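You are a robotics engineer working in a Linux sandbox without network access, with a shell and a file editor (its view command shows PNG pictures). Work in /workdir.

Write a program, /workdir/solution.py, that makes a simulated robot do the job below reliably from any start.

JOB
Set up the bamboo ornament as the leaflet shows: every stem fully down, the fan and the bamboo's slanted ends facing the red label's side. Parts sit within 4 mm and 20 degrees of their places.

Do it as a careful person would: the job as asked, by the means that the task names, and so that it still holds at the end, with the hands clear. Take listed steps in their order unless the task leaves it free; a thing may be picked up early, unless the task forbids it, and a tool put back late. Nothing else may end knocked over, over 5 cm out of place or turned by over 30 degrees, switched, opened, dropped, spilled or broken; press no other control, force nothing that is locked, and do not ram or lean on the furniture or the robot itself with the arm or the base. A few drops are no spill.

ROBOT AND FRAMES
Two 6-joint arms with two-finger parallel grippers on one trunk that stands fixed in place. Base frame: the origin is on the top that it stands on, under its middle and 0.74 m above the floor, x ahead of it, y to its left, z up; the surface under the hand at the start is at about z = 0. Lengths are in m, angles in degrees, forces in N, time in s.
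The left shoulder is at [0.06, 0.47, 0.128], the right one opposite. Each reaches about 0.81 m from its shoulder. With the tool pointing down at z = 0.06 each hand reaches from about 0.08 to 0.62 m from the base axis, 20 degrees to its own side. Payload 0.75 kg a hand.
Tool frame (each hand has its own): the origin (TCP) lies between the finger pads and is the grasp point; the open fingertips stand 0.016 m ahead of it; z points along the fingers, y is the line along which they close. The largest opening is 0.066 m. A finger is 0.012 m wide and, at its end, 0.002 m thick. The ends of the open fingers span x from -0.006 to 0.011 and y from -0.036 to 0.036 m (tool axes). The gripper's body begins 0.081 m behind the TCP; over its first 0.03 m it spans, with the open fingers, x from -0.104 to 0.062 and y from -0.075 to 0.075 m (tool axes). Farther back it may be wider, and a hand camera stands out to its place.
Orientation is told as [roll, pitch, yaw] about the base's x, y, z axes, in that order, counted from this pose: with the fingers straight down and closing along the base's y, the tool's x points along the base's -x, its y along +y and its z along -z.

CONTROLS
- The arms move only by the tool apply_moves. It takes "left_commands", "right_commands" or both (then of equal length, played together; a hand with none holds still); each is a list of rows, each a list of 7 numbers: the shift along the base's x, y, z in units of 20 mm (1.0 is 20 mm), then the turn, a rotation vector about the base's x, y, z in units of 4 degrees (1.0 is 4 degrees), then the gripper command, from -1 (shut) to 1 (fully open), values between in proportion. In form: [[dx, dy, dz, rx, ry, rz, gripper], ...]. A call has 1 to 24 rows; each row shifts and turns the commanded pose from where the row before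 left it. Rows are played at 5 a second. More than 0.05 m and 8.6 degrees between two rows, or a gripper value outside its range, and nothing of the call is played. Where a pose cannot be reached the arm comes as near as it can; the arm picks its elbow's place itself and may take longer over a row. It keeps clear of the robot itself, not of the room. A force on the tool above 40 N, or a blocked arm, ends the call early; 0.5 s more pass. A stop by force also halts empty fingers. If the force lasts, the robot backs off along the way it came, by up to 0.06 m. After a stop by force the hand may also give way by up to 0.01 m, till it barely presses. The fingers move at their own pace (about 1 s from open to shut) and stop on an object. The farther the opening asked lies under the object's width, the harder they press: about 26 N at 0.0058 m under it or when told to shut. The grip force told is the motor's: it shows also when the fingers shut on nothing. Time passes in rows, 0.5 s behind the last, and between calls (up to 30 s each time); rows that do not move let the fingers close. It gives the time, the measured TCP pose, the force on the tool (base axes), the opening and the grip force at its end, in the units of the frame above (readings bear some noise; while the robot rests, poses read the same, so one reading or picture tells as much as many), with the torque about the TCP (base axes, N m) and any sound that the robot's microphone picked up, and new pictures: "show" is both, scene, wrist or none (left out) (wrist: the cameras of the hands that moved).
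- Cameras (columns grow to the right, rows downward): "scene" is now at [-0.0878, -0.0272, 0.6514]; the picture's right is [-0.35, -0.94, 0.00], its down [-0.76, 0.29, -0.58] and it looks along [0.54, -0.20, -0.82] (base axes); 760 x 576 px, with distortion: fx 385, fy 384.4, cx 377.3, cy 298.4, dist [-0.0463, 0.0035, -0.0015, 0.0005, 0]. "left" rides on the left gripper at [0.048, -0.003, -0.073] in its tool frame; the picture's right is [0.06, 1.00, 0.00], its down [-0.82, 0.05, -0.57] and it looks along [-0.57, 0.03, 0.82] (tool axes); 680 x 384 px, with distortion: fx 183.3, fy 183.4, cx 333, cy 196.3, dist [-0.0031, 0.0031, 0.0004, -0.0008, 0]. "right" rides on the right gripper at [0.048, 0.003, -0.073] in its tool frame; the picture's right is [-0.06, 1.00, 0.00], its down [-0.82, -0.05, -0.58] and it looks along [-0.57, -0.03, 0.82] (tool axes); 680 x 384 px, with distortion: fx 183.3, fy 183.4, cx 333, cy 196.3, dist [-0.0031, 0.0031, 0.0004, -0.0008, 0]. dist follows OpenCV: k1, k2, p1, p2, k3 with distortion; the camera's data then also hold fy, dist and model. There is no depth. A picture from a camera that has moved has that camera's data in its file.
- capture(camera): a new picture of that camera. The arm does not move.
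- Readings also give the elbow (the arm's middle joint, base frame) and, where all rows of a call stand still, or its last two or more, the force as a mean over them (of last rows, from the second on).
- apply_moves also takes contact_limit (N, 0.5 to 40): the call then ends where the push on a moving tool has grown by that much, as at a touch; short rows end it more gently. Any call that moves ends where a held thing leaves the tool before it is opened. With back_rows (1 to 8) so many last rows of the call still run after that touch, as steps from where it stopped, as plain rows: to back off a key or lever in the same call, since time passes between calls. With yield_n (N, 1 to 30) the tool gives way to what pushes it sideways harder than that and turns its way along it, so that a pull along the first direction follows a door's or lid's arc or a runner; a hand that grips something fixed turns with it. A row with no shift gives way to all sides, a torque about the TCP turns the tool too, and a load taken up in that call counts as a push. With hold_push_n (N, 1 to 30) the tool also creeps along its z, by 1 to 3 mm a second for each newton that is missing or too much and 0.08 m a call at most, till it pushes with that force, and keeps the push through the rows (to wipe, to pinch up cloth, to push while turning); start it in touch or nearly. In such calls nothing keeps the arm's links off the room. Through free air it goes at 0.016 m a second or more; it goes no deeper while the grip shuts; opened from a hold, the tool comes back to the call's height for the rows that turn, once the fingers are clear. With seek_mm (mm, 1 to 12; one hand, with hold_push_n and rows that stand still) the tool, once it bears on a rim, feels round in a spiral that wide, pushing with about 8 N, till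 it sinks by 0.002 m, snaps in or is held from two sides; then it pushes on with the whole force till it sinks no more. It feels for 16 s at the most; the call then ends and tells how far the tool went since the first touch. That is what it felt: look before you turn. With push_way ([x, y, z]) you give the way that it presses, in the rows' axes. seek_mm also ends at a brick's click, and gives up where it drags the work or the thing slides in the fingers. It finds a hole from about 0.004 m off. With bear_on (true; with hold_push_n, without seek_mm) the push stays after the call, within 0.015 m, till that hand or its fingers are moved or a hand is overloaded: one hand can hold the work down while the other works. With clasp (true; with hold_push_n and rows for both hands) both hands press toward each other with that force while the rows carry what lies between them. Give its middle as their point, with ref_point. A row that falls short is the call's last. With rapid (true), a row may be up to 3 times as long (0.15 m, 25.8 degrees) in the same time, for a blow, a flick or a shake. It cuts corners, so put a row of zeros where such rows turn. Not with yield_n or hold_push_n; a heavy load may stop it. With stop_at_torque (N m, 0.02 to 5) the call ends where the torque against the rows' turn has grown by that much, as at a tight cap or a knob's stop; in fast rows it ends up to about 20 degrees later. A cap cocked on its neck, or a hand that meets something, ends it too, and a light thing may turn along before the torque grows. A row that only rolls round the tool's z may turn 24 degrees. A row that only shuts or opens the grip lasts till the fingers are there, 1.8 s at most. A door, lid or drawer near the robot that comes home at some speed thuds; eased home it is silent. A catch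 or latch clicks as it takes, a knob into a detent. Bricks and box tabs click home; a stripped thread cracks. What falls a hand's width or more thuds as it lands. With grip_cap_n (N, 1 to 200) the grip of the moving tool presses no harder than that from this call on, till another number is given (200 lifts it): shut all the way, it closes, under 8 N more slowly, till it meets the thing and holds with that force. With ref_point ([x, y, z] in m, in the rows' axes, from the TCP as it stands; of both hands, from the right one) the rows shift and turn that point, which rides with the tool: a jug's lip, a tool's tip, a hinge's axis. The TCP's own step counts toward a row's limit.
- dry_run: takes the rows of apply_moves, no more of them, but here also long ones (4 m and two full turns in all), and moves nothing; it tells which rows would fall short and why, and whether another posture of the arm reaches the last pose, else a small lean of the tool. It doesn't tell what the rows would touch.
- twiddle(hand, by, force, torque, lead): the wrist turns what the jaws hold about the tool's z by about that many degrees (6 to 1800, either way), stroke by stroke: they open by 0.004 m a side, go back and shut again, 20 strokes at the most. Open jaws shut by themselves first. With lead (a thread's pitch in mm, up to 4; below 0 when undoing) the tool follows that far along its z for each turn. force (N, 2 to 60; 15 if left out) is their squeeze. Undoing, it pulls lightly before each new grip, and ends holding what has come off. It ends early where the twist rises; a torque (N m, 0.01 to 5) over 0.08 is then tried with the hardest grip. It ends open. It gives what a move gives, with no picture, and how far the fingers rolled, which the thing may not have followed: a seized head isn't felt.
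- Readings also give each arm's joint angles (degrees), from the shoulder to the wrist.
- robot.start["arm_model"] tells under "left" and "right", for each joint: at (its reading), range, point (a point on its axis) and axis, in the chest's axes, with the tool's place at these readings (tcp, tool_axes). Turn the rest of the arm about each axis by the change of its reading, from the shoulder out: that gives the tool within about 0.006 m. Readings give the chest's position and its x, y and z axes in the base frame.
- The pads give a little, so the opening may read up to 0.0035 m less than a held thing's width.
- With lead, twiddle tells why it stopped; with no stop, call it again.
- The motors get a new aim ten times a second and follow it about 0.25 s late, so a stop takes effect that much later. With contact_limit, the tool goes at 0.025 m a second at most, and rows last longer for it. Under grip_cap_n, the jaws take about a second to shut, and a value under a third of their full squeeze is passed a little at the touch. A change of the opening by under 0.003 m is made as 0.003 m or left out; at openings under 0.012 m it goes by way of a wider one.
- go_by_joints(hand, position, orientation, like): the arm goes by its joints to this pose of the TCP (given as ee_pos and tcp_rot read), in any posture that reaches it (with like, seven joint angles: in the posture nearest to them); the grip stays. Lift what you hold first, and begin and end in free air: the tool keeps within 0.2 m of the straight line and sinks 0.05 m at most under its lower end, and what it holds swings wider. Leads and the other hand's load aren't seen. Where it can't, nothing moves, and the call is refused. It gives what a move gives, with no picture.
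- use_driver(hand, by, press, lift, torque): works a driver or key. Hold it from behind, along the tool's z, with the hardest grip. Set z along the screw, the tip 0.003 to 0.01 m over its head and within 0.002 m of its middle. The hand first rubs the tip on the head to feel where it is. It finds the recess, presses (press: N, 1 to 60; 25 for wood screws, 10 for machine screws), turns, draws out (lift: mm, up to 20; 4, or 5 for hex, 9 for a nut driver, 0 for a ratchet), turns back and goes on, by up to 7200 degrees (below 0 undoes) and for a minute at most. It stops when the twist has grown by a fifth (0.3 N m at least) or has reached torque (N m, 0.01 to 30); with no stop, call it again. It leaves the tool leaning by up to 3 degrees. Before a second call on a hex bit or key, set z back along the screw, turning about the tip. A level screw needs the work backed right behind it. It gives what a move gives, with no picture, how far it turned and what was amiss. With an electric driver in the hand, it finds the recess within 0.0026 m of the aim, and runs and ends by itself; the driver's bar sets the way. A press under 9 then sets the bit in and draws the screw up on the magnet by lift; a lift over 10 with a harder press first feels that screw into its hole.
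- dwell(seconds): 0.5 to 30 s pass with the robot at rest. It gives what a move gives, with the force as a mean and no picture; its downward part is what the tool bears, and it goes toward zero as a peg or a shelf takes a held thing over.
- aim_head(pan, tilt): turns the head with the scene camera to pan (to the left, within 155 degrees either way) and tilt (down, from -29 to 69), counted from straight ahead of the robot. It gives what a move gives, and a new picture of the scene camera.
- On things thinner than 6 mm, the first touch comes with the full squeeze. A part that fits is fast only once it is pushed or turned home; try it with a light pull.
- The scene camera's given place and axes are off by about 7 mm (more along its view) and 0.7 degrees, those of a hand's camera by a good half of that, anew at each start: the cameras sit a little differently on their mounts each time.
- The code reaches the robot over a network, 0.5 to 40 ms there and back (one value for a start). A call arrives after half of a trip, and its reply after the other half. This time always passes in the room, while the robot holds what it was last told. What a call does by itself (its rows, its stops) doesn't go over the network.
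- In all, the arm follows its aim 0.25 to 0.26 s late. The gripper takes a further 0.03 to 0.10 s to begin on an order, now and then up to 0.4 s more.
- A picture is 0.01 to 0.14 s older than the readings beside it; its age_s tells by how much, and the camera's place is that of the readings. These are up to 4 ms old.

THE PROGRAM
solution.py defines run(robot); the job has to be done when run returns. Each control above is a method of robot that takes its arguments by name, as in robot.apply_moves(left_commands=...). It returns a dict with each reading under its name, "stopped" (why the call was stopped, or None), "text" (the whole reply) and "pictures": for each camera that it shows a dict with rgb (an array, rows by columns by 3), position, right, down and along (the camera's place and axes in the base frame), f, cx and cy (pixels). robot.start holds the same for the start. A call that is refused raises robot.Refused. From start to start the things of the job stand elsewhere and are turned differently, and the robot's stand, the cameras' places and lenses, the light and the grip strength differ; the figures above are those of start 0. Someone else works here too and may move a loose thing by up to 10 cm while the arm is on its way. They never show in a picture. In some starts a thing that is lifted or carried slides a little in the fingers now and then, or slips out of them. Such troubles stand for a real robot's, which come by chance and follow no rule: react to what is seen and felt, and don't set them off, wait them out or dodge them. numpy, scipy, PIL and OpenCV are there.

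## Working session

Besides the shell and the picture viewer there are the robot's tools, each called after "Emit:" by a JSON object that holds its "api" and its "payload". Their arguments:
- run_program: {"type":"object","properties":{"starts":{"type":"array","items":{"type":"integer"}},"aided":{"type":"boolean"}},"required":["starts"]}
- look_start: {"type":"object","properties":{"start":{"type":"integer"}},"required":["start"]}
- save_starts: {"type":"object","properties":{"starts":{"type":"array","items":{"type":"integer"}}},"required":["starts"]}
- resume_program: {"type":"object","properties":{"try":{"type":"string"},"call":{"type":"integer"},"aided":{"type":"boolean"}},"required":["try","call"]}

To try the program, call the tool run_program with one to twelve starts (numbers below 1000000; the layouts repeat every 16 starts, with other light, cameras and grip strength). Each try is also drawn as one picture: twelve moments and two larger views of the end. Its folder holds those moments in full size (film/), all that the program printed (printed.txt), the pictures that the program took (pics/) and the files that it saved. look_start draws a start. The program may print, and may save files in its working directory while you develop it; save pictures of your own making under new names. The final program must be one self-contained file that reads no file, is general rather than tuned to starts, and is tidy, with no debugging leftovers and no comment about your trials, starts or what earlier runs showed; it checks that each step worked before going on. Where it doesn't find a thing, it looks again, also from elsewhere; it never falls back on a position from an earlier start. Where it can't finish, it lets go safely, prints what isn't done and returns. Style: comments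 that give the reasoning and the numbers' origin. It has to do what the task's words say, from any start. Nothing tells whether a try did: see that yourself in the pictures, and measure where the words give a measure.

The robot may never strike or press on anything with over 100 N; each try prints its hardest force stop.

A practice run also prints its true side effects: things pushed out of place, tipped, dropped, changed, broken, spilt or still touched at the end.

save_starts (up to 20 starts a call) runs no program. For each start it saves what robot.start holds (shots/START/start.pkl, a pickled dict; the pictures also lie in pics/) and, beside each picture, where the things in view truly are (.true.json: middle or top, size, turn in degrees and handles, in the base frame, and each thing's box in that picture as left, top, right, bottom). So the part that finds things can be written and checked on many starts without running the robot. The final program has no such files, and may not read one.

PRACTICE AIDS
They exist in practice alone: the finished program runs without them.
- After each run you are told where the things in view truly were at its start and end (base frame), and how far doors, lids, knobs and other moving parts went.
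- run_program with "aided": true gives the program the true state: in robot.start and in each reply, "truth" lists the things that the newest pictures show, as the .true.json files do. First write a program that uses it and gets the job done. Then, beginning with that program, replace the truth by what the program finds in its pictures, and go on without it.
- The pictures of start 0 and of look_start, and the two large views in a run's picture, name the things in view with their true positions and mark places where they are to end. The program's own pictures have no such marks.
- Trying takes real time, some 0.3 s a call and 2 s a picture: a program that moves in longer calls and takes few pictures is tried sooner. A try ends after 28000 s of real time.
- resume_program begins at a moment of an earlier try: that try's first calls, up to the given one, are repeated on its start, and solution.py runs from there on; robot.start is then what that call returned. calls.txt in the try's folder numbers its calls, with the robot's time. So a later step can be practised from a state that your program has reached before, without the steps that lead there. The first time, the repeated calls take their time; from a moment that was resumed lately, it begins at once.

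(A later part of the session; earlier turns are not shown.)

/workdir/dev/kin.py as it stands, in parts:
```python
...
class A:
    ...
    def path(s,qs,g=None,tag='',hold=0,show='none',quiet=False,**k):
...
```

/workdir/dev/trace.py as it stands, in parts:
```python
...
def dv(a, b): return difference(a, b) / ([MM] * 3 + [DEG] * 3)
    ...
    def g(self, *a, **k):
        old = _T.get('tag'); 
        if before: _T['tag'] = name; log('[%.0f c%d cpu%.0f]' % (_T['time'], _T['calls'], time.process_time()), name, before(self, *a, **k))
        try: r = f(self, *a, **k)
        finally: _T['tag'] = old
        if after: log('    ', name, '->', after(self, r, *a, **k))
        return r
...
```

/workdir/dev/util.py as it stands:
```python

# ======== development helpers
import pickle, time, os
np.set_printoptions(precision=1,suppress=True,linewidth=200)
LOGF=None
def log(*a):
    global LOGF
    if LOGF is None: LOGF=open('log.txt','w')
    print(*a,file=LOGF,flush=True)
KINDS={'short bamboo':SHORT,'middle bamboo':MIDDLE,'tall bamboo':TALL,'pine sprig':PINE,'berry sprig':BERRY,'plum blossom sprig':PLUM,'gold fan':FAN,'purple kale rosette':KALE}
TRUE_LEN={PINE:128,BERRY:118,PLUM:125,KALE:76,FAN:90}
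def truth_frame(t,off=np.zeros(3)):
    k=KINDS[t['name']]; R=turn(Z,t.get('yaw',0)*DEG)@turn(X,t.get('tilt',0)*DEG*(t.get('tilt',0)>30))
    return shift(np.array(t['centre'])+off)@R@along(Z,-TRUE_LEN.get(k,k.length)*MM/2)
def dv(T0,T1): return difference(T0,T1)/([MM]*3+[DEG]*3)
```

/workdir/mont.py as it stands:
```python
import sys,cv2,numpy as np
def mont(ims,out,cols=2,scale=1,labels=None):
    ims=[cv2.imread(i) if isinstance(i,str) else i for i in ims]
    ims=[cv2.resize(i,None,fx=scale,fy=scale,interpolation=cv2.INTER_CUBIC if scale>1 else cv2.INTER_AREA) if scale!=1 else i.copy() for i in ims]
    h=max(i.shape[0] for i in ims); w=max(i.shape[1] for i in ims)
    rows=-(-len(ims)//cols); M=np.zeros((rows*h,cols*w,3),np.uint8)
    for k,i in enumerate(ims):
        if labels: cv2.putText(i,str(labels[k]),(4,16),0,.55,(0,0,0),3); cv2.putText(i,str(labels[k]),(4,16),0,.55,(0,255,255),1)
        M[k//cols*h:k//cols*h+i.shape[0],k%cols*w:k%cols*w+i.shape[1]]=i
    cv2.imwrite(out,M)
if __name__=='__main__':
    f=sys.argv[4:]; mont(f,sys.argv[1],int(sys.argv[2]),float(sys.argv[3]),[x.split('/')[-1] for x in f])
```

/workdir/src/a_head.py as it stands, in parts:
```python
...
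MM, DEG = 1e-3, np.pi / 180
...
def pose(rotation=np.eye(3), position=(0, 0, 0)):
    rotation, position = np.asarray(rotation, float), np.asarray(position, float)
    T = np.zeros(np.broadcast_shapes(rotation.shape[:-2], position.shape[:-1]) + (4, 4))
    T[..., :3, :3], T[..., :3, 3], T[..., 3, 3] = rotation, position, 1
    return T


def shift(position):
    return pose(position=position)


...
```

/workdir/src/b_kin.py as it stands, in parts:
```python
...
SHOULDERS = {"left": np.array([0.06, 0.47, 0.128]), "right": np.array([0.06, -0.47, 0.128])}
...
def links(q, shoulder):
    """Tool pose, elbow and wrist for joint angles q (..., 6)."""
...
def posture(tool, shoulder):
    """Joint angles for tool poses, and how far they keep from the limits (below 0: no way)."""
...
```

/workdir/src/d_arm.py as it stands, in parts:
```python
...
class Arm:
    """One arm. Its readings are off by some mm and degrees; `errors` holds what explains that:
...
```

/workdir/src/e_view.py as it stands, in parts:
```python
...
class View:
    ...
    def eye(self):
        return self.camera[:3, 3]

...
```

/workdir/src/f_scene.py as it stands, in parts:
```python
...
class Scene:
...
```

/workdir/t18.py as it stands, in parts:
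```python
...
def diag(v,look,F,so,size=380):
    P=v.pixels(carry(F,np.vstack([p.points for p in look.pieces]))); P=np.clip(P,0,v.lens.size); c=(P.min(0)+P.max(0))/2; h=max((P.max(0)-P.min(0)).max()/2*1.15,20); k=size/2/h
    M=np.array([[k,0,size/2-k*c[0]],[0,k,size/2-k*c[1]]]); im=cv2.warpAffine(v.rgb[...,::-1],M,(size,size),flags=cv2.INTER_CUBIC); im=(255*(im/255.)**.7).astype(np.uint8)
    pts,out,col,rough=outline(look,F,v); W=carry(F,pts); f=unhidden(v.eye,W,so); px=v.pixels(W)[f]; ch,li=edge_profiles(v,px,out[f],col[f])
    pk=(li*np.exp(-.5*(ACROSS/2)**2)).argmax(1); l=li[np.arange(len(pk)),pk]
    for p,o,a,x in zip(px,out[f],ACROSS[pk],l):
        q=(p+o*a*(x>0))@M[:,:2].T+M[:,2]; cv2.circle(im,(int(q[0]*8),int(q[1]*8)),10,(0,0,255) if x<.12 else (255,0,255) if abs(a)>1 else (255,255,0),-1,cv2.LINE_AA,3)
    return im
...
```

View /workdir/v/a.png

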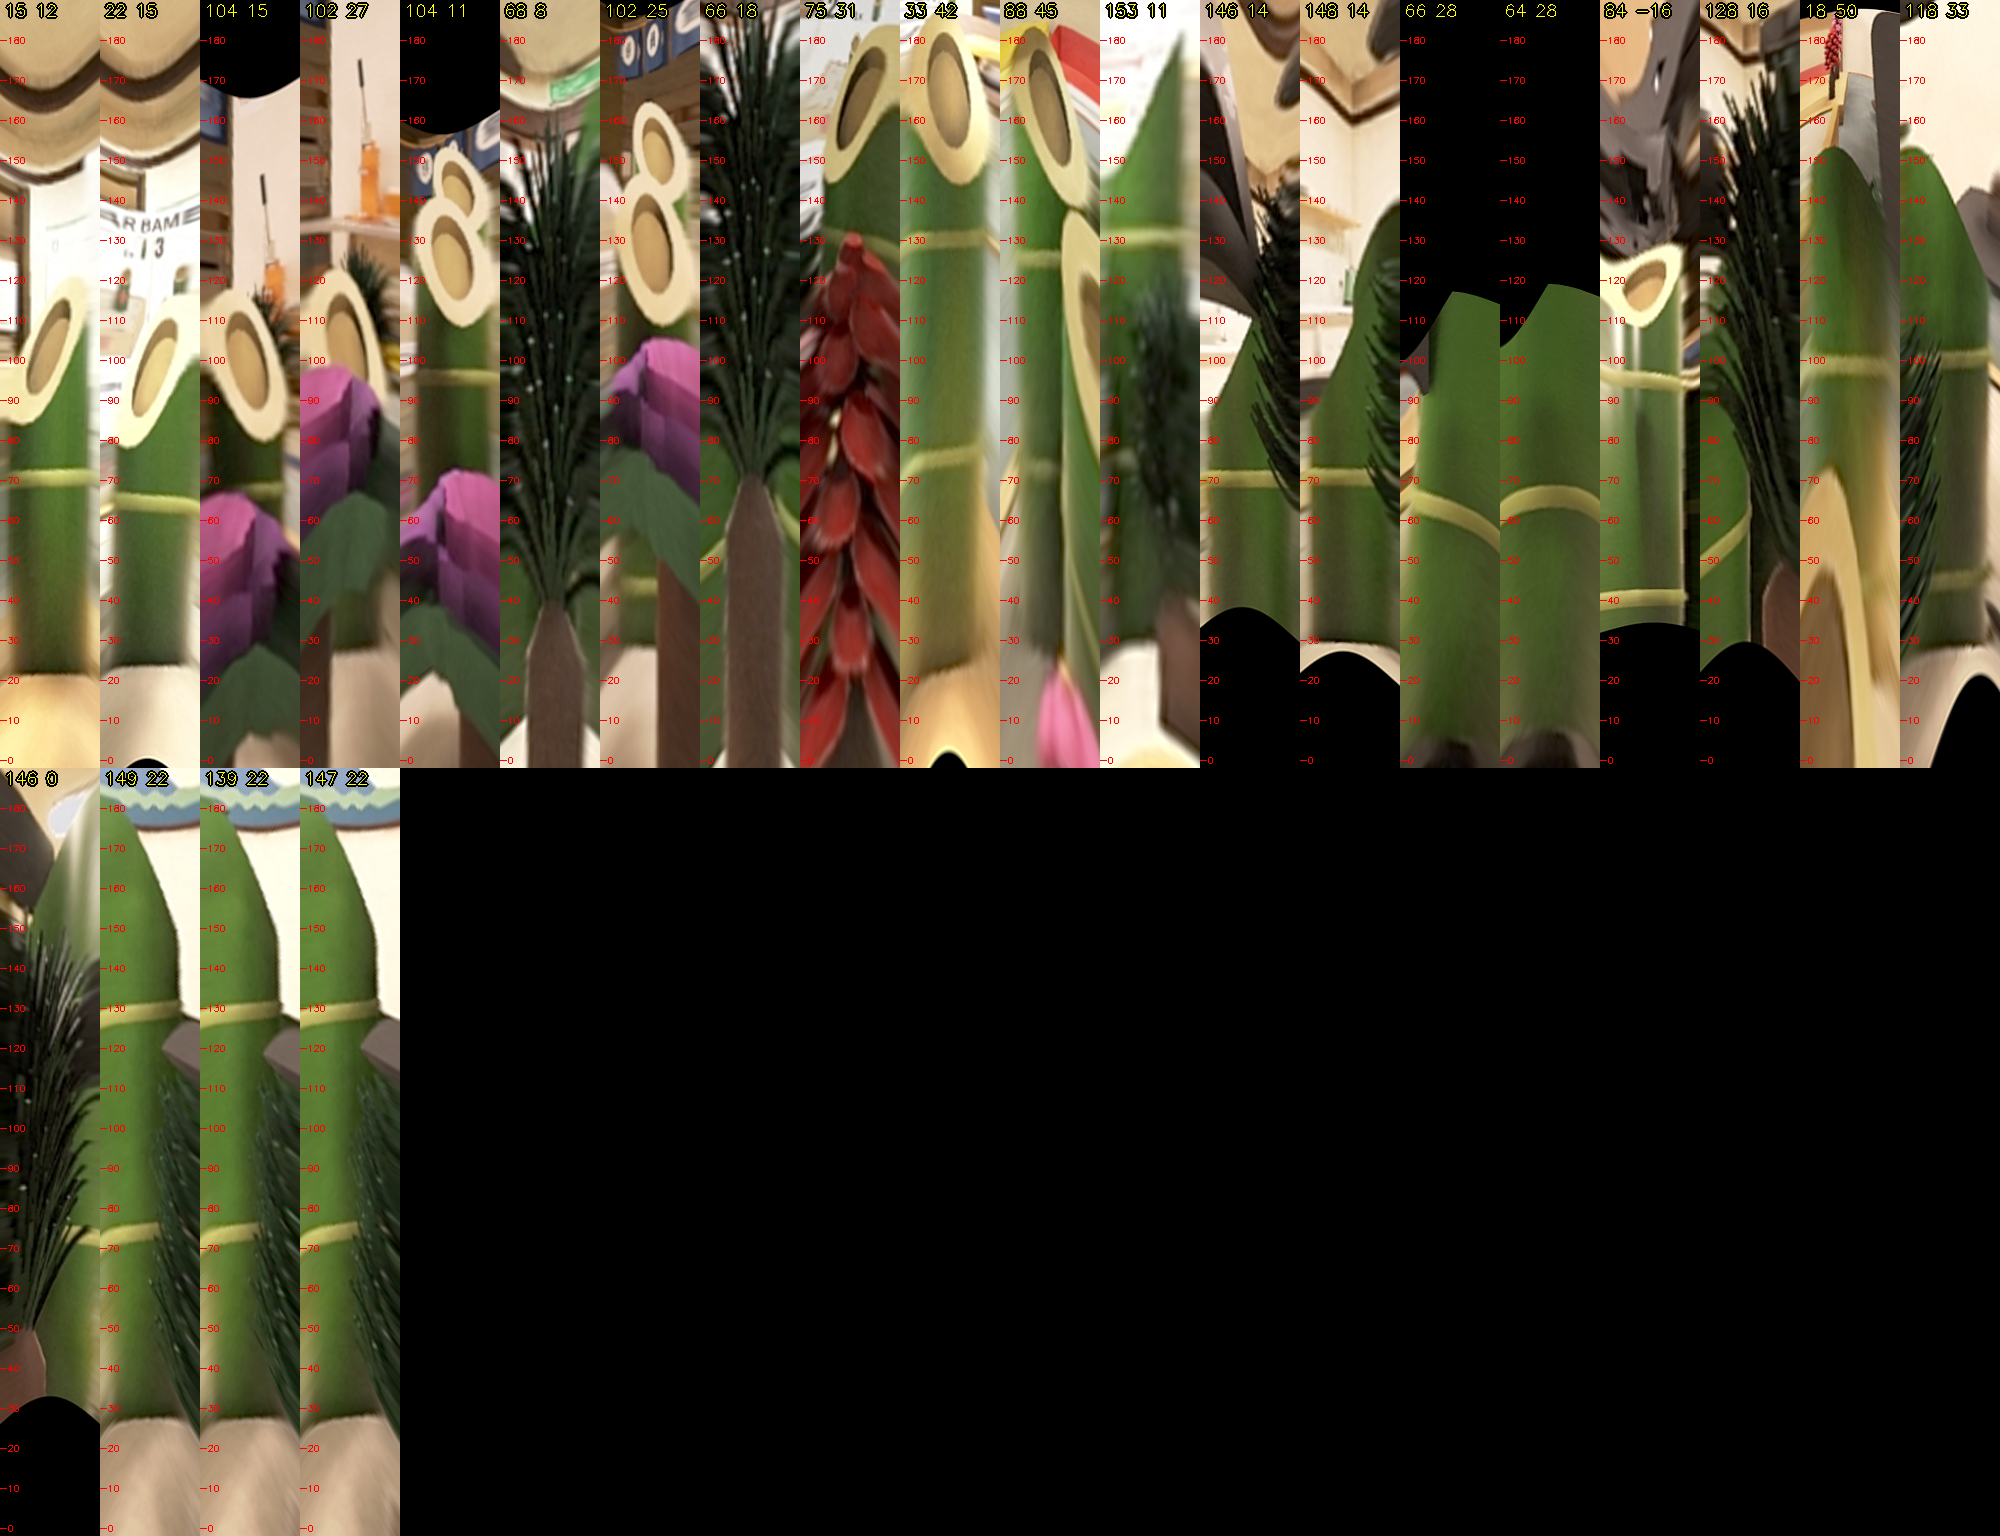

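```bash
cd /workdir && cat > t34.py <<'EOF'
from lib import *
import matplotlib; matplotlib.use('Agg')
EOF
python t34.py 2>&1 | tail -1
cat > t34.py <<'EOF'
from lib import *
def commands(r,upto=None):
    D=pickle.load(open(glob.glob(f'/workdir/runs/*{r}')[-1]+'/views.pkl','rb')); rob=types.SimpleNamespace(start=D['start']); sc=Scene()
    arms={s:Arm(rob,s,sc) for s in('right','left')}; cmd={s:a.reading[1].copy() for s,a in arms.items()}; out=[]
    for i,(side,rows,reading,force,width,t,stopped,tag,load) in enumerate(D['moves'][:upto]):
        T=cmd[side]; path=[T.copy()]
        for row in rows:
            T=pose(Rotation.from_rotvec(np.array(row[3:6])*4*DEG).as_matrix()@T[:3,:3],T[:3,3]+np.array(row[:3])*20*MM); path.append(T)
        cmd[side]=T; qc=posture(np.array(path),SHOULDERS[side])[0]
        out.append(dict(i=i,side=side,qc=qc,q=reading[0],T=T,read=reading[1],force=force,t=t,tag=tag,load=load,stopped=stopped,n=len(rows)))
    return out
if __name__=='__main__':
  for o in commands(sys.argv[1],int(sys.argv[3]))[int(sys.argv[2]):]:
    print(o['i'],o['side'][0],o['n'],o['tag'],'q',(o['q']/DEG).round().astype(int),'cmd-read',(o['qc'][-1]-o['q'])/DEG,dv(o['read'],o['T']),'step',((o['qc'][-1]-o['qc'][max(0,len(o['qc'])-5)])/DEG).round(1),o['stopped'] or '')
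EOF
python t34.py 012_start0 0 48
```

```text
ModuleNotFoundError: No module named 'matplotlib'
0 l 7 survey q [  0 -22  85   0 116   0] cmd-read [ 0.1 -1.   1.6  0.  -0.4 -0.3] [-4.1  0.4 -3.8  0.   0.3  0.5] step [  0.1 -11.7   2.4  -0.1   8.7  -0.2] 
1 r 24 survey q [ 73 -10 105 -36  81 -71] cmd-read [ 1.  -0.1  0.8 -1.5 -0.4  0.9] [-0.9  1.4 -1.2 -0.3 -1.4  0.6] step [ 3.2  0.4  0.5 -2.1 -1.2 -4.8] 
2 r 24 survey q [ 65  12  75 -11  98  85] cmd-read [-0.7 -0.2 -0.5  0.9 -0.2  0.3] [ 2.5  0.6  3.6  1.2  0.4 -0.8] step [-1.6  3.3 -4.9  4.8  2.5 27.5] 
3 r 11 survey q [ 62  19  64  -2 104 143] cmd-read [-0.6 -1.2  1.   0.8 -1.7  0.3] [ 2.2  0.3  3.5  2.  -0.2 -0.7] step [-0.4  0.9 -1.3  1.3  0.6  8.5] 
4 r 14 survey q [30 -8 98 10 94 51] cmd-read [-0.6 -0.8  0.5  0.7 -0.1 -0.9] [-1.6 -1.5  2.4  1.  -0.   0.4] step [ -3.5  -3.1   3.9   1.1  -1.1 -10.6] 
5 r 24 survey q [  15    5   85   31  113 -121] cmd-read [ 0.1 -0.8 -0.  -0.4 -0.9 -0.5] [ 1.9  0.2  2.1  0.3 -1.8 -0. ] step [ -2.    1.4  -1.6   2.7   2.2 -24. ] 
6 r 2 survey q [  15    5   85   31  113 -121] cmd-read [ 0.1 -0.8  0.1 -0.4 -1.  -0.4] [ 1.8  0.1  2.   0.2 -1.8 -0. ] step [0. 0. 0. 0. 0. 0.] 
7 r 24 survey q [ 90  -1  95 -27  77  73] cmd-read [-0.3 -0.3 -0.1  0.5 -0.2  0.1] [ 0.3  0.3  2.1  0.5  0.5 -0.3] step [ 8.   0.   2.4 -6.2 -5.4 20.8] 
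8 r 1 survey q [ 90  -1  95 -27  77  73] cmd-read [-0.3 -0.3 -0.1  0.5 -0.2  0.1] [ 0.3  0.4  2.2  0.5  0.5 -0.3] step [0. 0. 0. 0. 0. 0.] 
9 r 13 survey q [ 61 -20 108  -9  94 102] cmd-read [-1.2 -0.8  0.5  1.  -0.6 -0.2] [ 0.4 -1.9  0.3  1.3  0.5 -0.8] step [-3.8 -2.5  1.8  2.5  2.1  3.8] 
10 r 17 survey q [76 12 70 -9 96 21] cmd-read [ 0.1 -0.1 -0.8  0.   0.3 -0.4] [-1.   2.   4.5  0.6 -0.1  0.5] step [ 1.4  2.8 -3.6 -0.2  0.2 -7.3] 
11 r 14 survey q [  9 -38 131  34  62 -53] cmd-read [ 0.6 -0.2  0.1 -0.6 -0.6  0.6] [ 0.5  0.4 -0.1 -0.4 -0.4 -0.1] step [ -9.3  -7.2   8.9   6.   -5.  -10.4] 
12 r 24 survey q [  42   26   53    7  113 -151] cmd-read [ 0.3 -1.7  1.6 -0.4 -2.1 -0.6] [-0.5  1.5  3.6  1.4 -1.8  0.6] step [ 2.1  4.  -4.9 -1.7  3.2 -6.2] 
13 r 24 survey q [  7 -13  79   2 118 -22] cmd-read [ 0.2 -1.2  1.2 -0.5 -0.3  1. ] [-4.9 -1.6 -0.5 -0.6 -0.3 -0.9] step [-6.2 -6.8  4.8 -0.3  1.  22.3] 
14 r 5 survey q [  1 -21  85   1 118   1] cmd-read [-0.1 -0.5  0.5 -0.1  0.1  0.9] [-2.5 -1.  -0.4 -0.1  0.2 -1. ] step [-5.2 -5.6  4.  -0.1  0.5 17.7] 
15 l 21 survey q [-62  19  60   5  76 -10] cmd-read [ 0.  -0.2 -0.5 -0.2 -0.4 -0.3] [ 0.4 -2.2  4.5 -1.  -0.2  0.2] step [-3.5  2.3 -1.5  0.3 -2.2 -0.6] 
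16 l 19 survey q [-68  15  69  11  73  93] cmd-read [-0.8 -1.8  1.3  1.5 -1.5 -0.9] [-2.6  1.1 10.8 -1.5 -1.9 -0.1] step [-0.6 -0.4  0.7  0.7 -0.3  7.9] 
17 l 13 survey q [-60  32  45 -20  83  50] cmd-read [ 0.   0.2 -1.3  0.5  0.3 -0.7] [ 3.1 -1.   5.9 -0.4 -0.7  0.7] step [ 1.2  2.5 -3.6 -4.4  1.6 -5.7] 
18 l 20 survey q [-84  25  58  31  99 -81] cmd-read [ 0.2 -2.2  1.1 -0.6 -0.9 -0.7] [-0.9  3.7 10.3 -2.1  0.4  0.1] step [-1.6 -0.6  1.6  3.4  0.6 -9.4] 
19 l 15 survey q [-40   6  89 -38  86 -77] cmd-read [ 0.6 -1.3  1.4 -1.5 -1.1  1. ] [-0.   1.   4.2 -2.  -0.1  0.6] step [ 3.6 -0.9  3.6 -6.  -1.8 -1.1] 
20 l 20 survey q [-79  25  61  18  60 -26] cmd-read [-0.1  0.4 -1.5 -0.   0.2  0.5] [-0.6 -4.4  6.5 -0.7 -0.4 -0.4] step [-2.6  2.7 -0.7  4.  -4.3  3.3] 
21 l 24 pick q [  0 -22  82   0 118   3] cmd-read [ 0.1 -0.7  1.3 -0.1 -0.5  0. ] [-2.1 -0.1 -3.  -0.   0.2 -0.1] step [14.9 -8.9  4.6 -3.5 10.8  5.1] 
22 r 1 pick q [  1 -22  85   1 118   2] cmd-read [ 0.2 -0.1  0.1 -0.   0.1  0.6] [-0.6  0.5  0.1 -0.1  0.1 -0.4] step [0. 0. 0. 0. 0. 0.] 
23 r 24 pick q [ 84  34  80 -65  63 102] cmd-read [-0.1 -0.1  0.1 -0.1 -0.6  0.7] [-0.3  2.2  0.2  0.9  0.3  0.1] step [ 6.2  6.5  5.8 -8.7 -7.5 18. ] 
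24 r 3 pick q [ 84  34  82 -66  62 106] cmd-read [ 0.  -0.1 -0.2  0.3 -0.5  0.2] [-0.6  2.5  1.5  0.8  0.5  0.2] step [ 0.1  0.8  1.2 -1.  -0.8  2.8] 
25 r 1 pick q [ 85  36  79 -66  65 107] cmd-read [ 0.  -0.  -1.3  0.4 -0.   0.1] [-0.1  5.6  7.1  1.5  0.2 -0.1] step [ 0.8  2.1 -3.6 -0.1  3.1  1.3] 
26 r 1 pick q [ 85  36  78 -66  66 107] cmd-read [-0.3 -1.1 -1.   0.6 -0.3 -0.2] [ 2.3  3.8 14.5  2.1  0.4 -0.2] step [-0.3 -1.  -0.4  0.2  0.3 -0.3] 
27 r 1 pick q [ 85  36  79 -66  65 107] cmd-read [-0.4 -1.7 -0.5  0.6 -0.2 -0.3] [ 2.9  0.9 17.3  2.1  0.4 -0.4] step [-0.2 -0.8  0.8  0.1 -0.2 -0.1] 
28 r 1 pick q [ 85  36  79 -66  65 107] cmd-read [-0.2 -2.  -0.4  0.7 -0.1 -0.4] [ 1.6  1.3 18.6  2.1  0.4 -0.2] step [ 0.2 -0.6  0.1  0.1  0.2 -0.1] 
29 r 3 pick q [ 82  37  77 -67  63 107] cmd-read [-0.3 -0.3 -1.3  0.3 -0.3 -0.7] [2.7 4.9 9.2 1.1 0.1 0.2] step [-2.7  3.2 -2.4 -1.1 -2.7 -0.4] 
30 r 3 pick q [ 80  40  75 -68  61 106] cmd-read [-0.3 -0.2 -1.3  0.2 -0.3 -0.8] [ 3.8  4.3  8.6  0.9 -0.1  0.2] step [-1.7  2.4 -1.6 -0.7 -1.6 -0.7] 
31 r 1 pick q [ 80  40  75 -68  61 106] cmd-read [-0.3 -0.4 -1.2  0.5 -0.3 -0.8] [3.3 3.9 9.1 1.  0.2 0. ] step [0. 0. 0. 0. 0. 0.] 
32 r 5 pick q [ 81  38  72 -65  64 100] cmd-read [-0.  -2.3 -0.8  0.6 -0.2 -0.6] [-0.8  3.3 26.   2.8  0.1  0.3] step [ 0.4 -2.5 -2.3  2.4  1.9 -5. ] 
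33 r 1 pick q [ 81  37  71 -65  64  99] cmd-read [ 0.1 -2.1 -1.2  0.8 -0.1 -0.7] [-1.3  3.2 26.1  2.8  0.2  0.3] step [ 0.1 -0.4 -1.5  0.6  0.6 -1.5] 
34 r 4 insert q [ 83  32  79 -66  64 103] cmd-read [ 0.1 -1.8 -0.6  0.1  0.3  0. ] [-0.8  0.9 19.2  2.1 -0.2 -0.2] step [ 2.2 -5.   8.8 -1.7  0.6  4.7] 
35 r 12 insert q [ 71 -17 134 -74  44 105] cmd-read [-0.6 -0.5 -0.2  0.6 -0.4 -0.8] [ 1.9 -1.3  3.6  0.3  0.2 -0.1] step [ -4.9 -12.9  16.9  -1.8  -4.1  -2.2] 
36 r 2 insert q [ 71 -17 134 -74  44 105] cmd-read [-0.6 -0.5 -0.3  0.6 -0.3 -0.8] [ 2.  -1.1  3.9  0.4  0.2 -0.1] step [0. 0. 0. 0. 0. 0.] 
37 l 24 insert q [-61  18  72   3  67 111] cmd-read [-0.5 -0.2 -0.1  1.1 -1.5 -0.4] [ 1.6 -5.4  4.7 -1.2 -1.7 -0.2] step [-10.6   6.4  -1.3  -0.4  -9.   18.6] 
38 l 7 insert q [-72  29  72   9  54 123] cmd-read [-0.1 -0.5  0.8  1.  -1.8 -0.3] [ 1.5 -2.2  2.  -1.1 -1.3 -0.3] step [-2.7  3.1  0.2  1.8 -3.8  3. ] 
39 r 3 insert q [ 72 -15 136 -77  45 109] cmd-read [ 0.2  0.4 -0.1  0.1 -0.1  0.2] [-0.5  2.1 -1.9 -0.1  0.3  0.1] step [ 1.3  3.   1.7 -4.1  1.3  5.2] 
40 r 1 insert q [ 72 -14 136 -78  45 110] cmd-read [ 0.   0.5 -0.4  0.4 -0.3 -0. ] [-0.4  3.  -1.9 -0.   0.5  0.2] step [ 0.3  1.   0.2 -0.5  0.1  1. ] 
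41 r 2 insert q [ 72 -12 137 -80  45 114] cmd-read [-0.5  0.4 -0.4  0.4 -0.4 -0.4] [ 1.9  0.7 -1.5 -0.1  0.4 -0.2] step [-0.5  1.3  1.1 -2.3 -0.6  3.2] 
42 r 2 insert q [ 72 -12 137 -80  45 114] cmd-read [-0.5  0.4 -0.4  0.5 -0.4 -0.4] [ 1.9  0.8 -1.3 -0.1  0.5 -0.2] step [0. 0. 0. 0. 0. 0.] 
43 l 2 insert q [-72  29  72   9  54 123] cmd-read [-0.1 -0.6  0.7  1.  -1.7 -0.4] [ 2.1 -2.6  3.4 -1.2 -1.2 -0.3] step [0. 0. 0. 0. 0. 0.] 
44 r 1 insert q [ 72 -11 137 -81  44 115] cmd-read [-0.3  0.2 -0.4  0.5 -0.3 -0.2] [ 1.8  1.4  0.2  0.3  0.5 -0.3] step [-0.   0.8 -0.  -0.9 -0.2  1.3] 
45 r 1 insert q [ 72 -11 138 -82  44 116] cmd-read [-0.3  0.1 -0.2  0.7 -0.3 -0.4] [ 1.3  0.2 -0.8  0.1  0.6 -0.4] step [-0.   0.6  0.7 -0.9 -0.1  1.2] 
46 r 1 insert q [ 72 -10 138 -84  44 118] cmd-read [-0.3  0.1 -0.2  1.1 -0.4 -0.9] [ 0.5 -0.2 -1.9 -0.2  0.8 -0.1] step [-0.   0.7  0.5 -0.9 -0.2  1.3] 
47 r 1 insert q [ 72  -9 139 -84  44 119] cmd-read [-0.3  0.2 -0.1  0.8 -0.3 -0.6] [ 0.9 -0.6 -2.6 -0.3  0.6 -0.2] step [ 0.   0.8  0.4 -1.  -0.1  1.3] 
```

```bash
cd /workdir && cat > t35.py <<'EOF'
from t34 import *
for r in ['012_start0','012_start15']:
    O=commands(r)
    print(r,[(o['i'],o['stopped'][:40]) for o in O if o['stopped']])
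    for a in range(0,len(O),60):
        for s in ('right','left'):
            L=np.array([(o['qc'][-1]-o['q'])/DEG for o in O[a:a+60] if o['side']==s])
            if len(L): print(a,s[0],np.median(L,0),'min',L.min(0),'max',L.max(0))
EOF
python t35.py | cut -c1-200 | head -48
```

```text
012_start0 []
0 r [-0.3 -0.2 -0.2  0.5 -0.3 -0.4] min [-1.2 -2.3 -1.7 -1.5 -2.1 -0.9] max [1.  0.5 1.6 1.2 0.7 1. ]
0 l [-0.  -0.6  0.8  0.2 -0.9 -0.4] min [-0.8 -2.2 -1.5 -1.5 -1.8 -0.9] max [0.6 0.4 1.6 1.5 0.3 1. ]
60 r [-0.2 -0.4 -0.3  0.7 -0.4  0.3] min [-0.7 -2.  -2.8  0.1 -1.1 -1.1] max [0.1 0.6 0.7 0.9 1.1 0.8]
60 l [-0.2 -0.3  0.9  2.2 -2.1 -1.6] min [-0.6 -1.2  0.5 -0.1 -2.1 -2.4] max [ 0.4  0.   1.3  2.6 -0.6 -0.8]
120 r [-0.2 -0.1 -0.3  0.5 -0.4  0.2] min [-0.6 -1.7 -1.4 -0.5 -1.1 -0.6] max [0.7 1.3 0.5 1.2 0.3 1.5]
120 l [ 0.5  0.2 -0.7 -0.5  0.   0.1] min [-0.4 -0.6 -1.  -3.  -2.  -1.6] max [0.6 0.5 1.5 2.1 0.4 2.6]
180 r [ 0.3 -0.4  0.1 -0.  -0.8  0. ] min [-0.8 -1.7 -1.2 -0.4 -1.3 -1.3] max [1.  0.7 0.4 1.5 0.3 0.9]
180 l [-0.2 -0.3  0.9  1.8 -1.4 -1.6] min [-0.5 -1.1  0.1 -4.2 -1.9 -5.9] max [ 0.3  0.1  1.3  6.1 -0.1  3.5]
240 r [ 0.2 -0.3 -0.2  0.1 -0.8  0.5] min [-0.5 -1.8 -2.1 -0.9 -1.5 -0.2] max [1.5 0.9 0.9 0.8 0.6 1.4]
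240 l [-0.  -0.3  0.6 -0.9 -0.9  0.6] min [-0.3 -0.6 -0.1 -4.1 -1.9 -0.3] max [ 0.7  0.   1.3  0.3 -0.1  3.6]
300 r [ 0.3  0.2 -0.4 -0.3  0.2  0.3] min [-0.  -1.6 -1.7 -1.1 -1.4 -0.1] max [1.1 0.9 0.8 0.1 0.8 1.5]
300 l [ 0.  -0.  -1.  -0.4  0.4  0.1] min [-0.7 -1.2 -2.5 -4.1 -1.3 -0.9] max [0.7 0.8 1.7 0.7 1.2 4.1]
360 r [ 0.4 -0.2 -0.3 -0.1 -0.4  0.6] min [-0.5 -1.9 -1.7 -1.2 -1.6 -0.8] max [1.3 1.2 1.1 1.8 0.4 1.8]
360 l [-0.2 -0.4  0.2  0.3 -0.3 -0.8] min [-0.8 -0.9 -2.2 -2.3 -1.3 -2.4] max [0.2 1.8 1.8 2.3 1.2 3. ]
420 r [ 0.6 -0.4  0.  -0.3 -0.7  0.5] min [-1.2 -1.2 -1.7 -0.8 -2.  -1.1] max [2.1 0.9 1.2 1.2 0.3 1.8]
420 l [-0.2 -0.2  0.5  0.1 -0.4 -0.5] min [-0.8 -0.7 -1.8 -0.5 -1.4 -1.1] max [0.1 1.3 1.6 0.6 0.7 1.2]
012_start15 []
0 r [-0.3 -0.3 -0.2  0.1 -0.2 -0.3] min [-0.9 -2.2 -1.4 -1.4 -1.7 -1.5] max [0.8 0.7 0.7 2.  0.6 0.7]
0 l [ 0.  -0.8  0.8 -0.2 -1.1 -0.1] min [-1.  -2.9 -1.2 -2.6 -2.7 -1.9] max [0.9 0.  2.8 2.3 0.4 2.3]
60 r [-0.4 -0.3 -0.1  0.5  0.  -0.5] min [-1.3 -1.9 -1.9 -0.5 -1.5 -1.5] max [0.4 0.9 1.  0.9 0.9 0.2]
60 l [-0.3 -0.5  0.6 -1.  -0.8  0.4] min [-0.9 -1.2 -0.1 -5.5 -1.1 -1. ] max [ 1.1  0.1  1.9  0.8 -0.1  4.8]
120 r [-0.9 -0.3  1.2  0.6 -0.9 -0.9] min [-1.2 -1.7 -0.9  0.4 -1.4 -1.3] max [ 0.   1.1  2.   0.8 -0.4 -0.3]
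120 l [-0.3 -0.8  1.3 -5.4 -1.   4.9] min [-0.3 -0.9  1.3 -5.4 -1.   4.9] max [-0.3 -0.7  1.4 -5.4 -1.   4.9]
180 r [-0.5 -0.6  0.4  0.6 -0.7 -0.6] min [-1.7 -1.9 -0.8  0.2 -1.4 -1.2] max [ 0.1  0.5  1.3  0.9 -0.2 -0. ]
180 l [ 0.4 -1.   1.2 -2.3 -1.2  2.6] min [-1.3 -1.1  0.3 -2.3 -1.6 -4.1] max [ 0.7 -0.   2.   3.6  0.   2.9]
240 r [-0.5 -0.1  1.1  0.6 -0.8 -0.5] min [-1.2 -1.8 -1.  -0.8 -1.3 -1.6] max [ 1.   1.5  2.1  1.5 -0.2  0.8]
240 l [-0.4 -0.6  0.6  0.4 -0.3 -0.4] min [-1.3 -1.4 -0.7 -0.  -1.5 -4.1] max [0.8 0.4 1.9 3.6 0.6 0.3]
300 r [-0.2 -0.7  0.2  0.4 -0.8  0. ] min [-1.1 -2.1 -0.6 -0.4 -1.8 -0.8] max [ 0.4  0.3  1.4  0.9 -0.3  0.4]
300 l [-0.2 -0.3 -0.1 -0.6 -0.   0.1] min [-0.8 -2.  -1.9 -4.1 -2.5 -0.8] max [0.5 0.7 2.  0.8 0.6 3.6]
360 r [-0.1  0.2 -0.1  0.2 -0.3  0.1] min [-0.9 -1.6 -1.9 -0.7 -0.9 -0.8] max [0.5 1.2 1.3 0.6 0.5 0.9]
360 l [-0.6 -0.7  1.4  0.8 -2.4 -0.9] min [-1.  -1.3  0.1 -4.  -2.9 -1.4] max [ 0.2 -0.3  2.3  1.7 -0.4  3.7]
420 r [-0.3 -0.   0.1  0.1 -0.6 -0.1] min [-1.1 -1.7 -1.3 -1.2 -1.5 -4.6] max [0.6 1.5 0.9 3.6 0.1 1.4]
420 l [-0.2 -0.8  0.7  0.1 -0.7 -0.2] min [-0.8 -1.4 -1.  -2.6 -2.8 -1.4] max [ 0.4  0.   2.6  1.6 -0.1  2.1]
480 r [-0.2  0.   0.  -0.  -0.7 -0.7] min [-0.7 -1.6 -1.1 -0.5 -1.1 -1.4] max [ 0.5  0.6  0.6  0.6 -0.2  0.2]
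480 l [ 0.1 -0.6  1.  -2.6 -1.3  2.1] min [-0.9 -1.3 -0.4 -4.9 -2.   0.1] max [ 0.5 -0.2  2.2  0.1 -0.5  4.7]
540 r [-0.6  0.1  0.1  0.  -0.5 -0.6] min [-1.5 -2.1 -0.9 -0.5 -1.5 -1.4] max [ 0.4  0.9  1.2  0.9 -0.1  0.1]
540 l [-0.7 -0.7  0.7  0.1 -1.8 -1.1] min [-1.3 -1.6  0.1 -2.8 -2.7 -5.4] max [-0.1  0.1  2.5  5.4  0.   2.4]
600 r [-0.4 -0.6  0.7  0.3 -0.9 -0. ] min [-0.9 -2.1 -0.3 -0.7 -1.5 -1.1] max [ 0.5  0.2  1.6  0.6 -0.5  0.5]
600 l [-0.4 -0.2  1.  -2.7 -1.7  2.5] min [-1.4 -1.2  0.7 -3.5 -2.6 -4.8] max [-0.   0.3  1.1  4.8 -0.2  3.8]
660 r [-0.2 -0.   0.3 -0.  -1.  -0.1] min [-1.2 -1.6 -0.8 -0.7 -1.5 -1.2] max [ 0.4  0.7  0.8  0.6 -0.1  0.5]
660 l [-0.5  0.1  0.7 -0.  -0.5 -0.1] min [-0.9 -1.3 -0.5 -3.4 -2.6 -4.8] max [-0.   0.7  2.2  4.7  1.3  3.1]
720 r [-0.3 -0.3  0.2 -0.1 -0.7 -0.5] min [-1.4 -2.  -0.8 -0.9 -2.4 -2. ] max [ 1.5  1.   1.8  1.3 -0.   0.4]
720 l [-0.6 -0.6  0.8  0.2 -0.3 -0.6] min [-1.6 -1.4 -1.4 -4.1 -2.9 -1.4] max [0.2 0.6 2.1 1.  0.1 3.4]
780 r [-0.1 -0.  -0.2 -0.3 -0.4 -0.3] min [-1.2 -0.7 -1.5 -0.6 -1.7 -1.2] max [0.8 1.1 1.4 0.3 0.2 0.6]
780 l [-0.8 -1.1  1.6 -0.5 -0.5  0.2] min [-2.  -1.6 -1.2 -1.7 -2.9 -1.1] max [0.6 0.5 2.3 1.  0.1 1.5]
840 r [-0.3 -0.   0.2 -0.1 -0.6 -0.4] min [-1.2 -1.2 -1.3 -0.6 -2.2 -1.8] max [0.6 1.  1.4 0.9 0.1 0.3]
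840 l [-0.5 -0.6  1.  -0.  -0.7 -0.1] min [-1.6 -1.6 -0.1 -5.4 -2.9 -3.5] max [ 0.4  0.5  2.5  3.5 -0.2  4.4]
```

```bash
cd /workdir && cat > t36.py <<'EOF'
from lib import *
np.set_printoptions(precision=2)
def commands(r,upto=None):
    D=pickle.load(open(glob.glob(f'/workdir/runs/*{r}')[-1]+'/views.pkl','rb')); rob=types.SimpleNamespace(start=D['start']); sc=Scene()
    arms={s:Arm(rob,s,sc) for s in('right','left')}; cmd={s:a.reading[1].copy() for s,a in arms.items()}; out=[]
    for s in cmd: print(s,cmd[s][:3,3]/MM,D['start'][s+'_tcp_rot']); cmd[s][:3,:3]=np.diag([-1,1,-1])
    last={s:a.reading[0] for s,a in arms.items()}
    for i,(side,rows,reading,force,width,t,stopped,tag,load) in enumerate(D['moves'][:upto]):
        T=cmd[side]; path=[T.copy()]
        for row in rows:
            T=pose(Rotation.from_rotvec(np.array(row[3:6])*4*DEG).as_matrix()@T[:3,:3],T[:3,3]+np.array(row[:3])*20*MM); path.append(T)
        cmd[side]=T
        out.append(dict(i=i,side=side,path=np.array(path),q=reading[0],dq=reading[0]-last[side],read=reading[1],force=force,t=t,tag=tag,load=load,n=len(rows),width=width)); last[side]=reading[0]
    return out
def torques(q):
    """gravity levers (m) about each joint for unit masses at the elbow, the wrist, and in the hand (and its x offset)"""
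    tool,elbow,wrist=links(q,np.zeros(3)); e=1e-4; J=[]
    for j in range(6):
        t,el,w=links(q+e*np.eye(6)[j],np.zeros(3))
        J.append([(el[2]-elbow[2])/e,(w[2]-wrist[2])/e,(t[2,2]-tool[2,2])/e*.1,(t[2,0]-tool[2,0])/e*.1])
    return np.array(J)
if __name__=='__main__':
  for r,upto in [('012_start0',330),('012_start15',700)]:
    O=commands(r,upto)
    for s in ('right','left'):
        S=[o for o in O if o['side']==s and o['n']>1 and abs(o['force'][2])<9]
        P=np.array([o['path'][-1] for o in S]); Q=np.array([posture(o['read'],SHOULDERS[s])[0] for o in S]); G=np.array([torques(q) for q in Q])
        d=np.zeros((len(S),6))
        for n,o in enumerate(S):
            qc=posture(o['path'],SHOULDERS[s])[0]; st=qc[-1]-qc[max(0,len(qc)-5)]; st2=qc[-1]-qc[max(0,len(qc)-2-2*(np.abs(qc[-1]-qc[-2]).max()<1e-9))]
            d[n]=np.sign(st)*(np.abs(st)>1.5*DEG)*(np.abs(o['dq'])>1.5*DEG)*(st*o['dq']>0)*(st*st2>0)
        def res(x,show=False):
            lead=(posture(shift(x*MM)@P,SHOULDERS[s])[0]-Q)/DEG; out=[]
            for j in range(6):
                m=d[:,j]!=0; g=G[m,j]; cols={0:[],1:[0,1,2],2:[1,2],3:[2,3],4:[2,3],5:[3]}[j]
                tq=np.abs(g@[.4,1,1,0]) if j else np.abs(G[m,1]@[.4,1,1,0])
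                A=np.c_[g[:,cols],d[m,j],d[m,j]*tq]; c=np.linalg.lstsq(A,lead[m,j],rcond=None)[0]; e=lead[m,j]-A@c; out.append(e)
                if show: print('   j',j,m.sum(),'sag',c[:-2],'fric',c[-2:],'mean tq %.2f'%tq.mean(),'rms %.2f'%e.std(),'mad %.2f'%(1.5*np.median(np.abs(e))))
            return np.concatenate(out)
        x=least_squares(res,np.zeros(3),loss='soft_l1',f_scale=.2).x; print(r,s,x); res(x,True)
EOF
python t36.py
```

```text
right [ 303.6 -401.4  291.9] [-0.2, 0.9, 0.2]
left [396.3 469.2 284.9] [0.1, 1.1, -0.5]
012_start0 right [-0.12 -1.64  3.84]
   j 0 36 sag [] fric [ 0.62 -0.83] mean tq 0.39 rms 0.14 mad 0.16
   j 1 40 sag [0.63 2.43 2.43] fric [0.08 1.26] mean tq 0.42 rms 0.21 mad 0.22
   j 2 65 sag [ 1.84 -0.9 ] fric [ 0.68 -0.92] mean tq 0.28 rms 0.32 mad 0.26
   j 3 26 sag [6.47 0.63] fric [0.19 0.64] mean tq 0.04 rms 0.17 mad 0.14
   j 4 63 sag [ 1.98 -0.06] fric [0.07 0.82] mean tq 0.02 rms 0.22 mad 0.20
   j 5 50 sag [-0.87] fric [4.48e-01 3.08e+11] mean tq 0.00 rms 0.25 mad 0.29
012_start0 left [-0.31  2.12  6.31]
   j 0 32 sag [] fric [ 1.08 -1.72] mean tq 0.43 rms 0.20 mad 0.30
   j 1 34 sag [-0.5   2.43  4.65] fric [-0.14  1.41] mean tq 0.44 rms 0.18 mad 0.11
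   j 2 17 sag [  1.8  -13.07] fric [-1.76  8.27] mean tq 0.29 rms 0.24 mad 0.20
   j 3 31 sag [ 5.03 -1.55] fric [0.21 0.28] mean tq 0.03 rms 0.20 mad 0.18
   j 4 37 sag [ 3.91 -3.58] fric [ 0.3  -3.12] mean tq 0.02 rms 0.20 mad 0.15
   j 5 35 sag [-3.69] fric [ 3.71e-01 -1.01e+11] mean tq 0.00 rms 0.31 mad 0.36
right [ 238.6 -344.9  353. ] [-0.5, 0.7, 0.0]
left [394.3 471.7 201.8] [0.0, 1.2, 0.1]
012_start15 right [-1.41  0.44  4.73]
   j 0 51 sag [] fric [ 0.42 -0.24] mean tq 0.34 rms 0.29 mad 0.24
   j 1 71 sag [0.74 1.99 1.05] fric [0.15 1.01] mean tq 0.37 rms 0.22 mad 0.22
   j 2 113 sag [2.29 3.66] fric [0.41 0.24] mean tq 0.28 rms 0.36 mad 0.35
   j 3 52 sag [ 4.32 -1.91] fric [0.05 4.86] mean tq 0.03 rms 0.24 mad 0.17
   j 4 113 sag [2.42 0.08] fric [0.08 4.24] mean tq 0.01 rms 0.27 mad 0.26
   j 5 83 sag [2.43] fric [4.33e-01 5.06e+11] mean tq 0.00 rms 0.32 mad 0.35
012_start15 left [ 2.26 -0.28  6.8 ]
   j 0 62 sag [] fric [0.17 0.17] mean tq 0.41 rms 0.30 mad 0.28
   j 1 60 sag [ 2.07  1.47 -3.08] fric [0.38 0.5 ] mean tq 0.41 rms 0.22 mad 0.26
   j 2 35 sag [1.94 6.06] fric [ 0.9  -0.56] mean tq 0.29 rms 0.35 mad 0.31
   j 3 50 sag [ 3.82 -0.05] fric [0.17 0.67] mean tq 0.03 rms 0.20 mad 0.19
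   j 4 70 sag [ 1.63 -1.35] fric [ 0.18 -0.71] mean tq 0.02 rms 0.29 mad 0.26
   j 5 66 sag [-1.39] fric [4.17e-01 2.53e+11] mean tq 0.00 rms 0.32 mad 0.34
```

```bash
cd /workdir && cat > t37.py <<'EOF'
from t36 import *
# reversal widths: lead when a joint last moved one way, against lead when it next moves the other way, at nearly the same posture
R={j:[] for j in range(6)}; C={j:[] for j in range(6)}
for r,upto in [('012_start0',330),('012_start15',700)]:
    O=commands(r,upto)
    for s in ('right','left'):
        S=[o for o in O if o['side']==s]; last=[None]*6; prev=None
        for o in S:
            q=posture(o['read'],SHOULDERS[s])[0]; qc=posture(o['path']@np.eye(4),SHOULDERS[s])[0]; lead=(qc[-1]-q)/DEG
            if prev is not None:
                dq=(q-prev)/DEG; dc=(qc[-1]-qc[0])/DEG; G=torques(q)
                small=np.abs(dc).max()<5 and o['n']<=3
                for j in range(6):
                    if not small or abs(o['force'][2])>6.5: last[j]=None; continue
                    if abs(dq[j])>.2 and dq[j]*dc[j]>0:
                        sg=np.sign(dq[j])
                        if last[j]: (R if last[j][0]!=sg else C)[j].append((sg*(lead[j]-last[j][1]),abs(G[max(j,1)]@[.35,1,1,0]),abs(dq[j]),r[-2:]))
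                        last[j]=(sg,lead[j])
            prev=q
for j in range(6):
    a=np.array([x[:3] for x in R[j]]); c=np.array([x[:3] for x in C[j]])
    print(j,'reversal half',len(a),np.percentile(a[:,0]/2,[10,25,50,75,90]),'fit',np.polyfit(a[:,1],a[:,0]/2,1),'tq',np.percentile(a[:,1],[10,90]),' continued',len(c),np.percentile(c[:,0],[10,25,50,75,90]))
    for t in('t0','15'): print('     ',t,np.median([x[0]/2 for x in R[j] if x[3]==t]).round(2),end='')
    print()
EOF
python t37.py
```

```text
right [ 303.6 -401.4  291.9] [-0.2, 0.9, 0.2]
left [396.3 469.2 284.9] [0.1, 1.1, -0.5]
right [ 238.6 -344.9  353. ] [-0.5, 0.7, 0.0]
left [394.3 471.7 201.8] [0.0, 1.2, 0.1]
0 reversal half 11 [0.15 0.19 0.27 0.38 0.42] fit [-0.47  0.5 ] tq [0.38 0.61]  continued 32 [-0.16 -0.13 -0.06  0.03  0.16]
      t0 0.21      15 0.37
1 reversal half 31 [0.45 0.54 0.68 0.78 0.9 ] fit [1.16 0.12] tq [0.38 0.62]  continued 132 [-0.2  -0.07  0.02  0.14  0.21]
      t0 0.69      15 0.68
2 reversal half 35 [0.3  0.39 0.48 0.57 0.59] fit [0.52 0.32] tq [0.24 0.32]  continued 218 [-0.34 -0.2  -0.05  0.13  0.31]
      t0 0.41      15 0.49
3 reversal half 15 [-0.09 -0.01  0.02  0.17  0.31] fit [1.88 0.01] tq [0.   0.08]  continued 57 [-0.28 -0.18 -0.09  0.02  0.12]
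      t0 0.02      15 0.05
4 reversal half 41 [-0.05  0.    0.03  0.14  0.21] fit [1.55 0.02] tq [0.   0.05]  continued 231 [-0.31 -0.21 -0.06  0.06  0.22]
      t0 0.02      15 0.05
5 reversal half 19 [0.09 0.17 0.38 0.48 0.63] fit [-2.85e+11  3.69e-01] tq [0. 0.]  continued 163 [-0.32 -0.16 -0.04  0.1   0.23]
      t0 0.4      15 0.3
```

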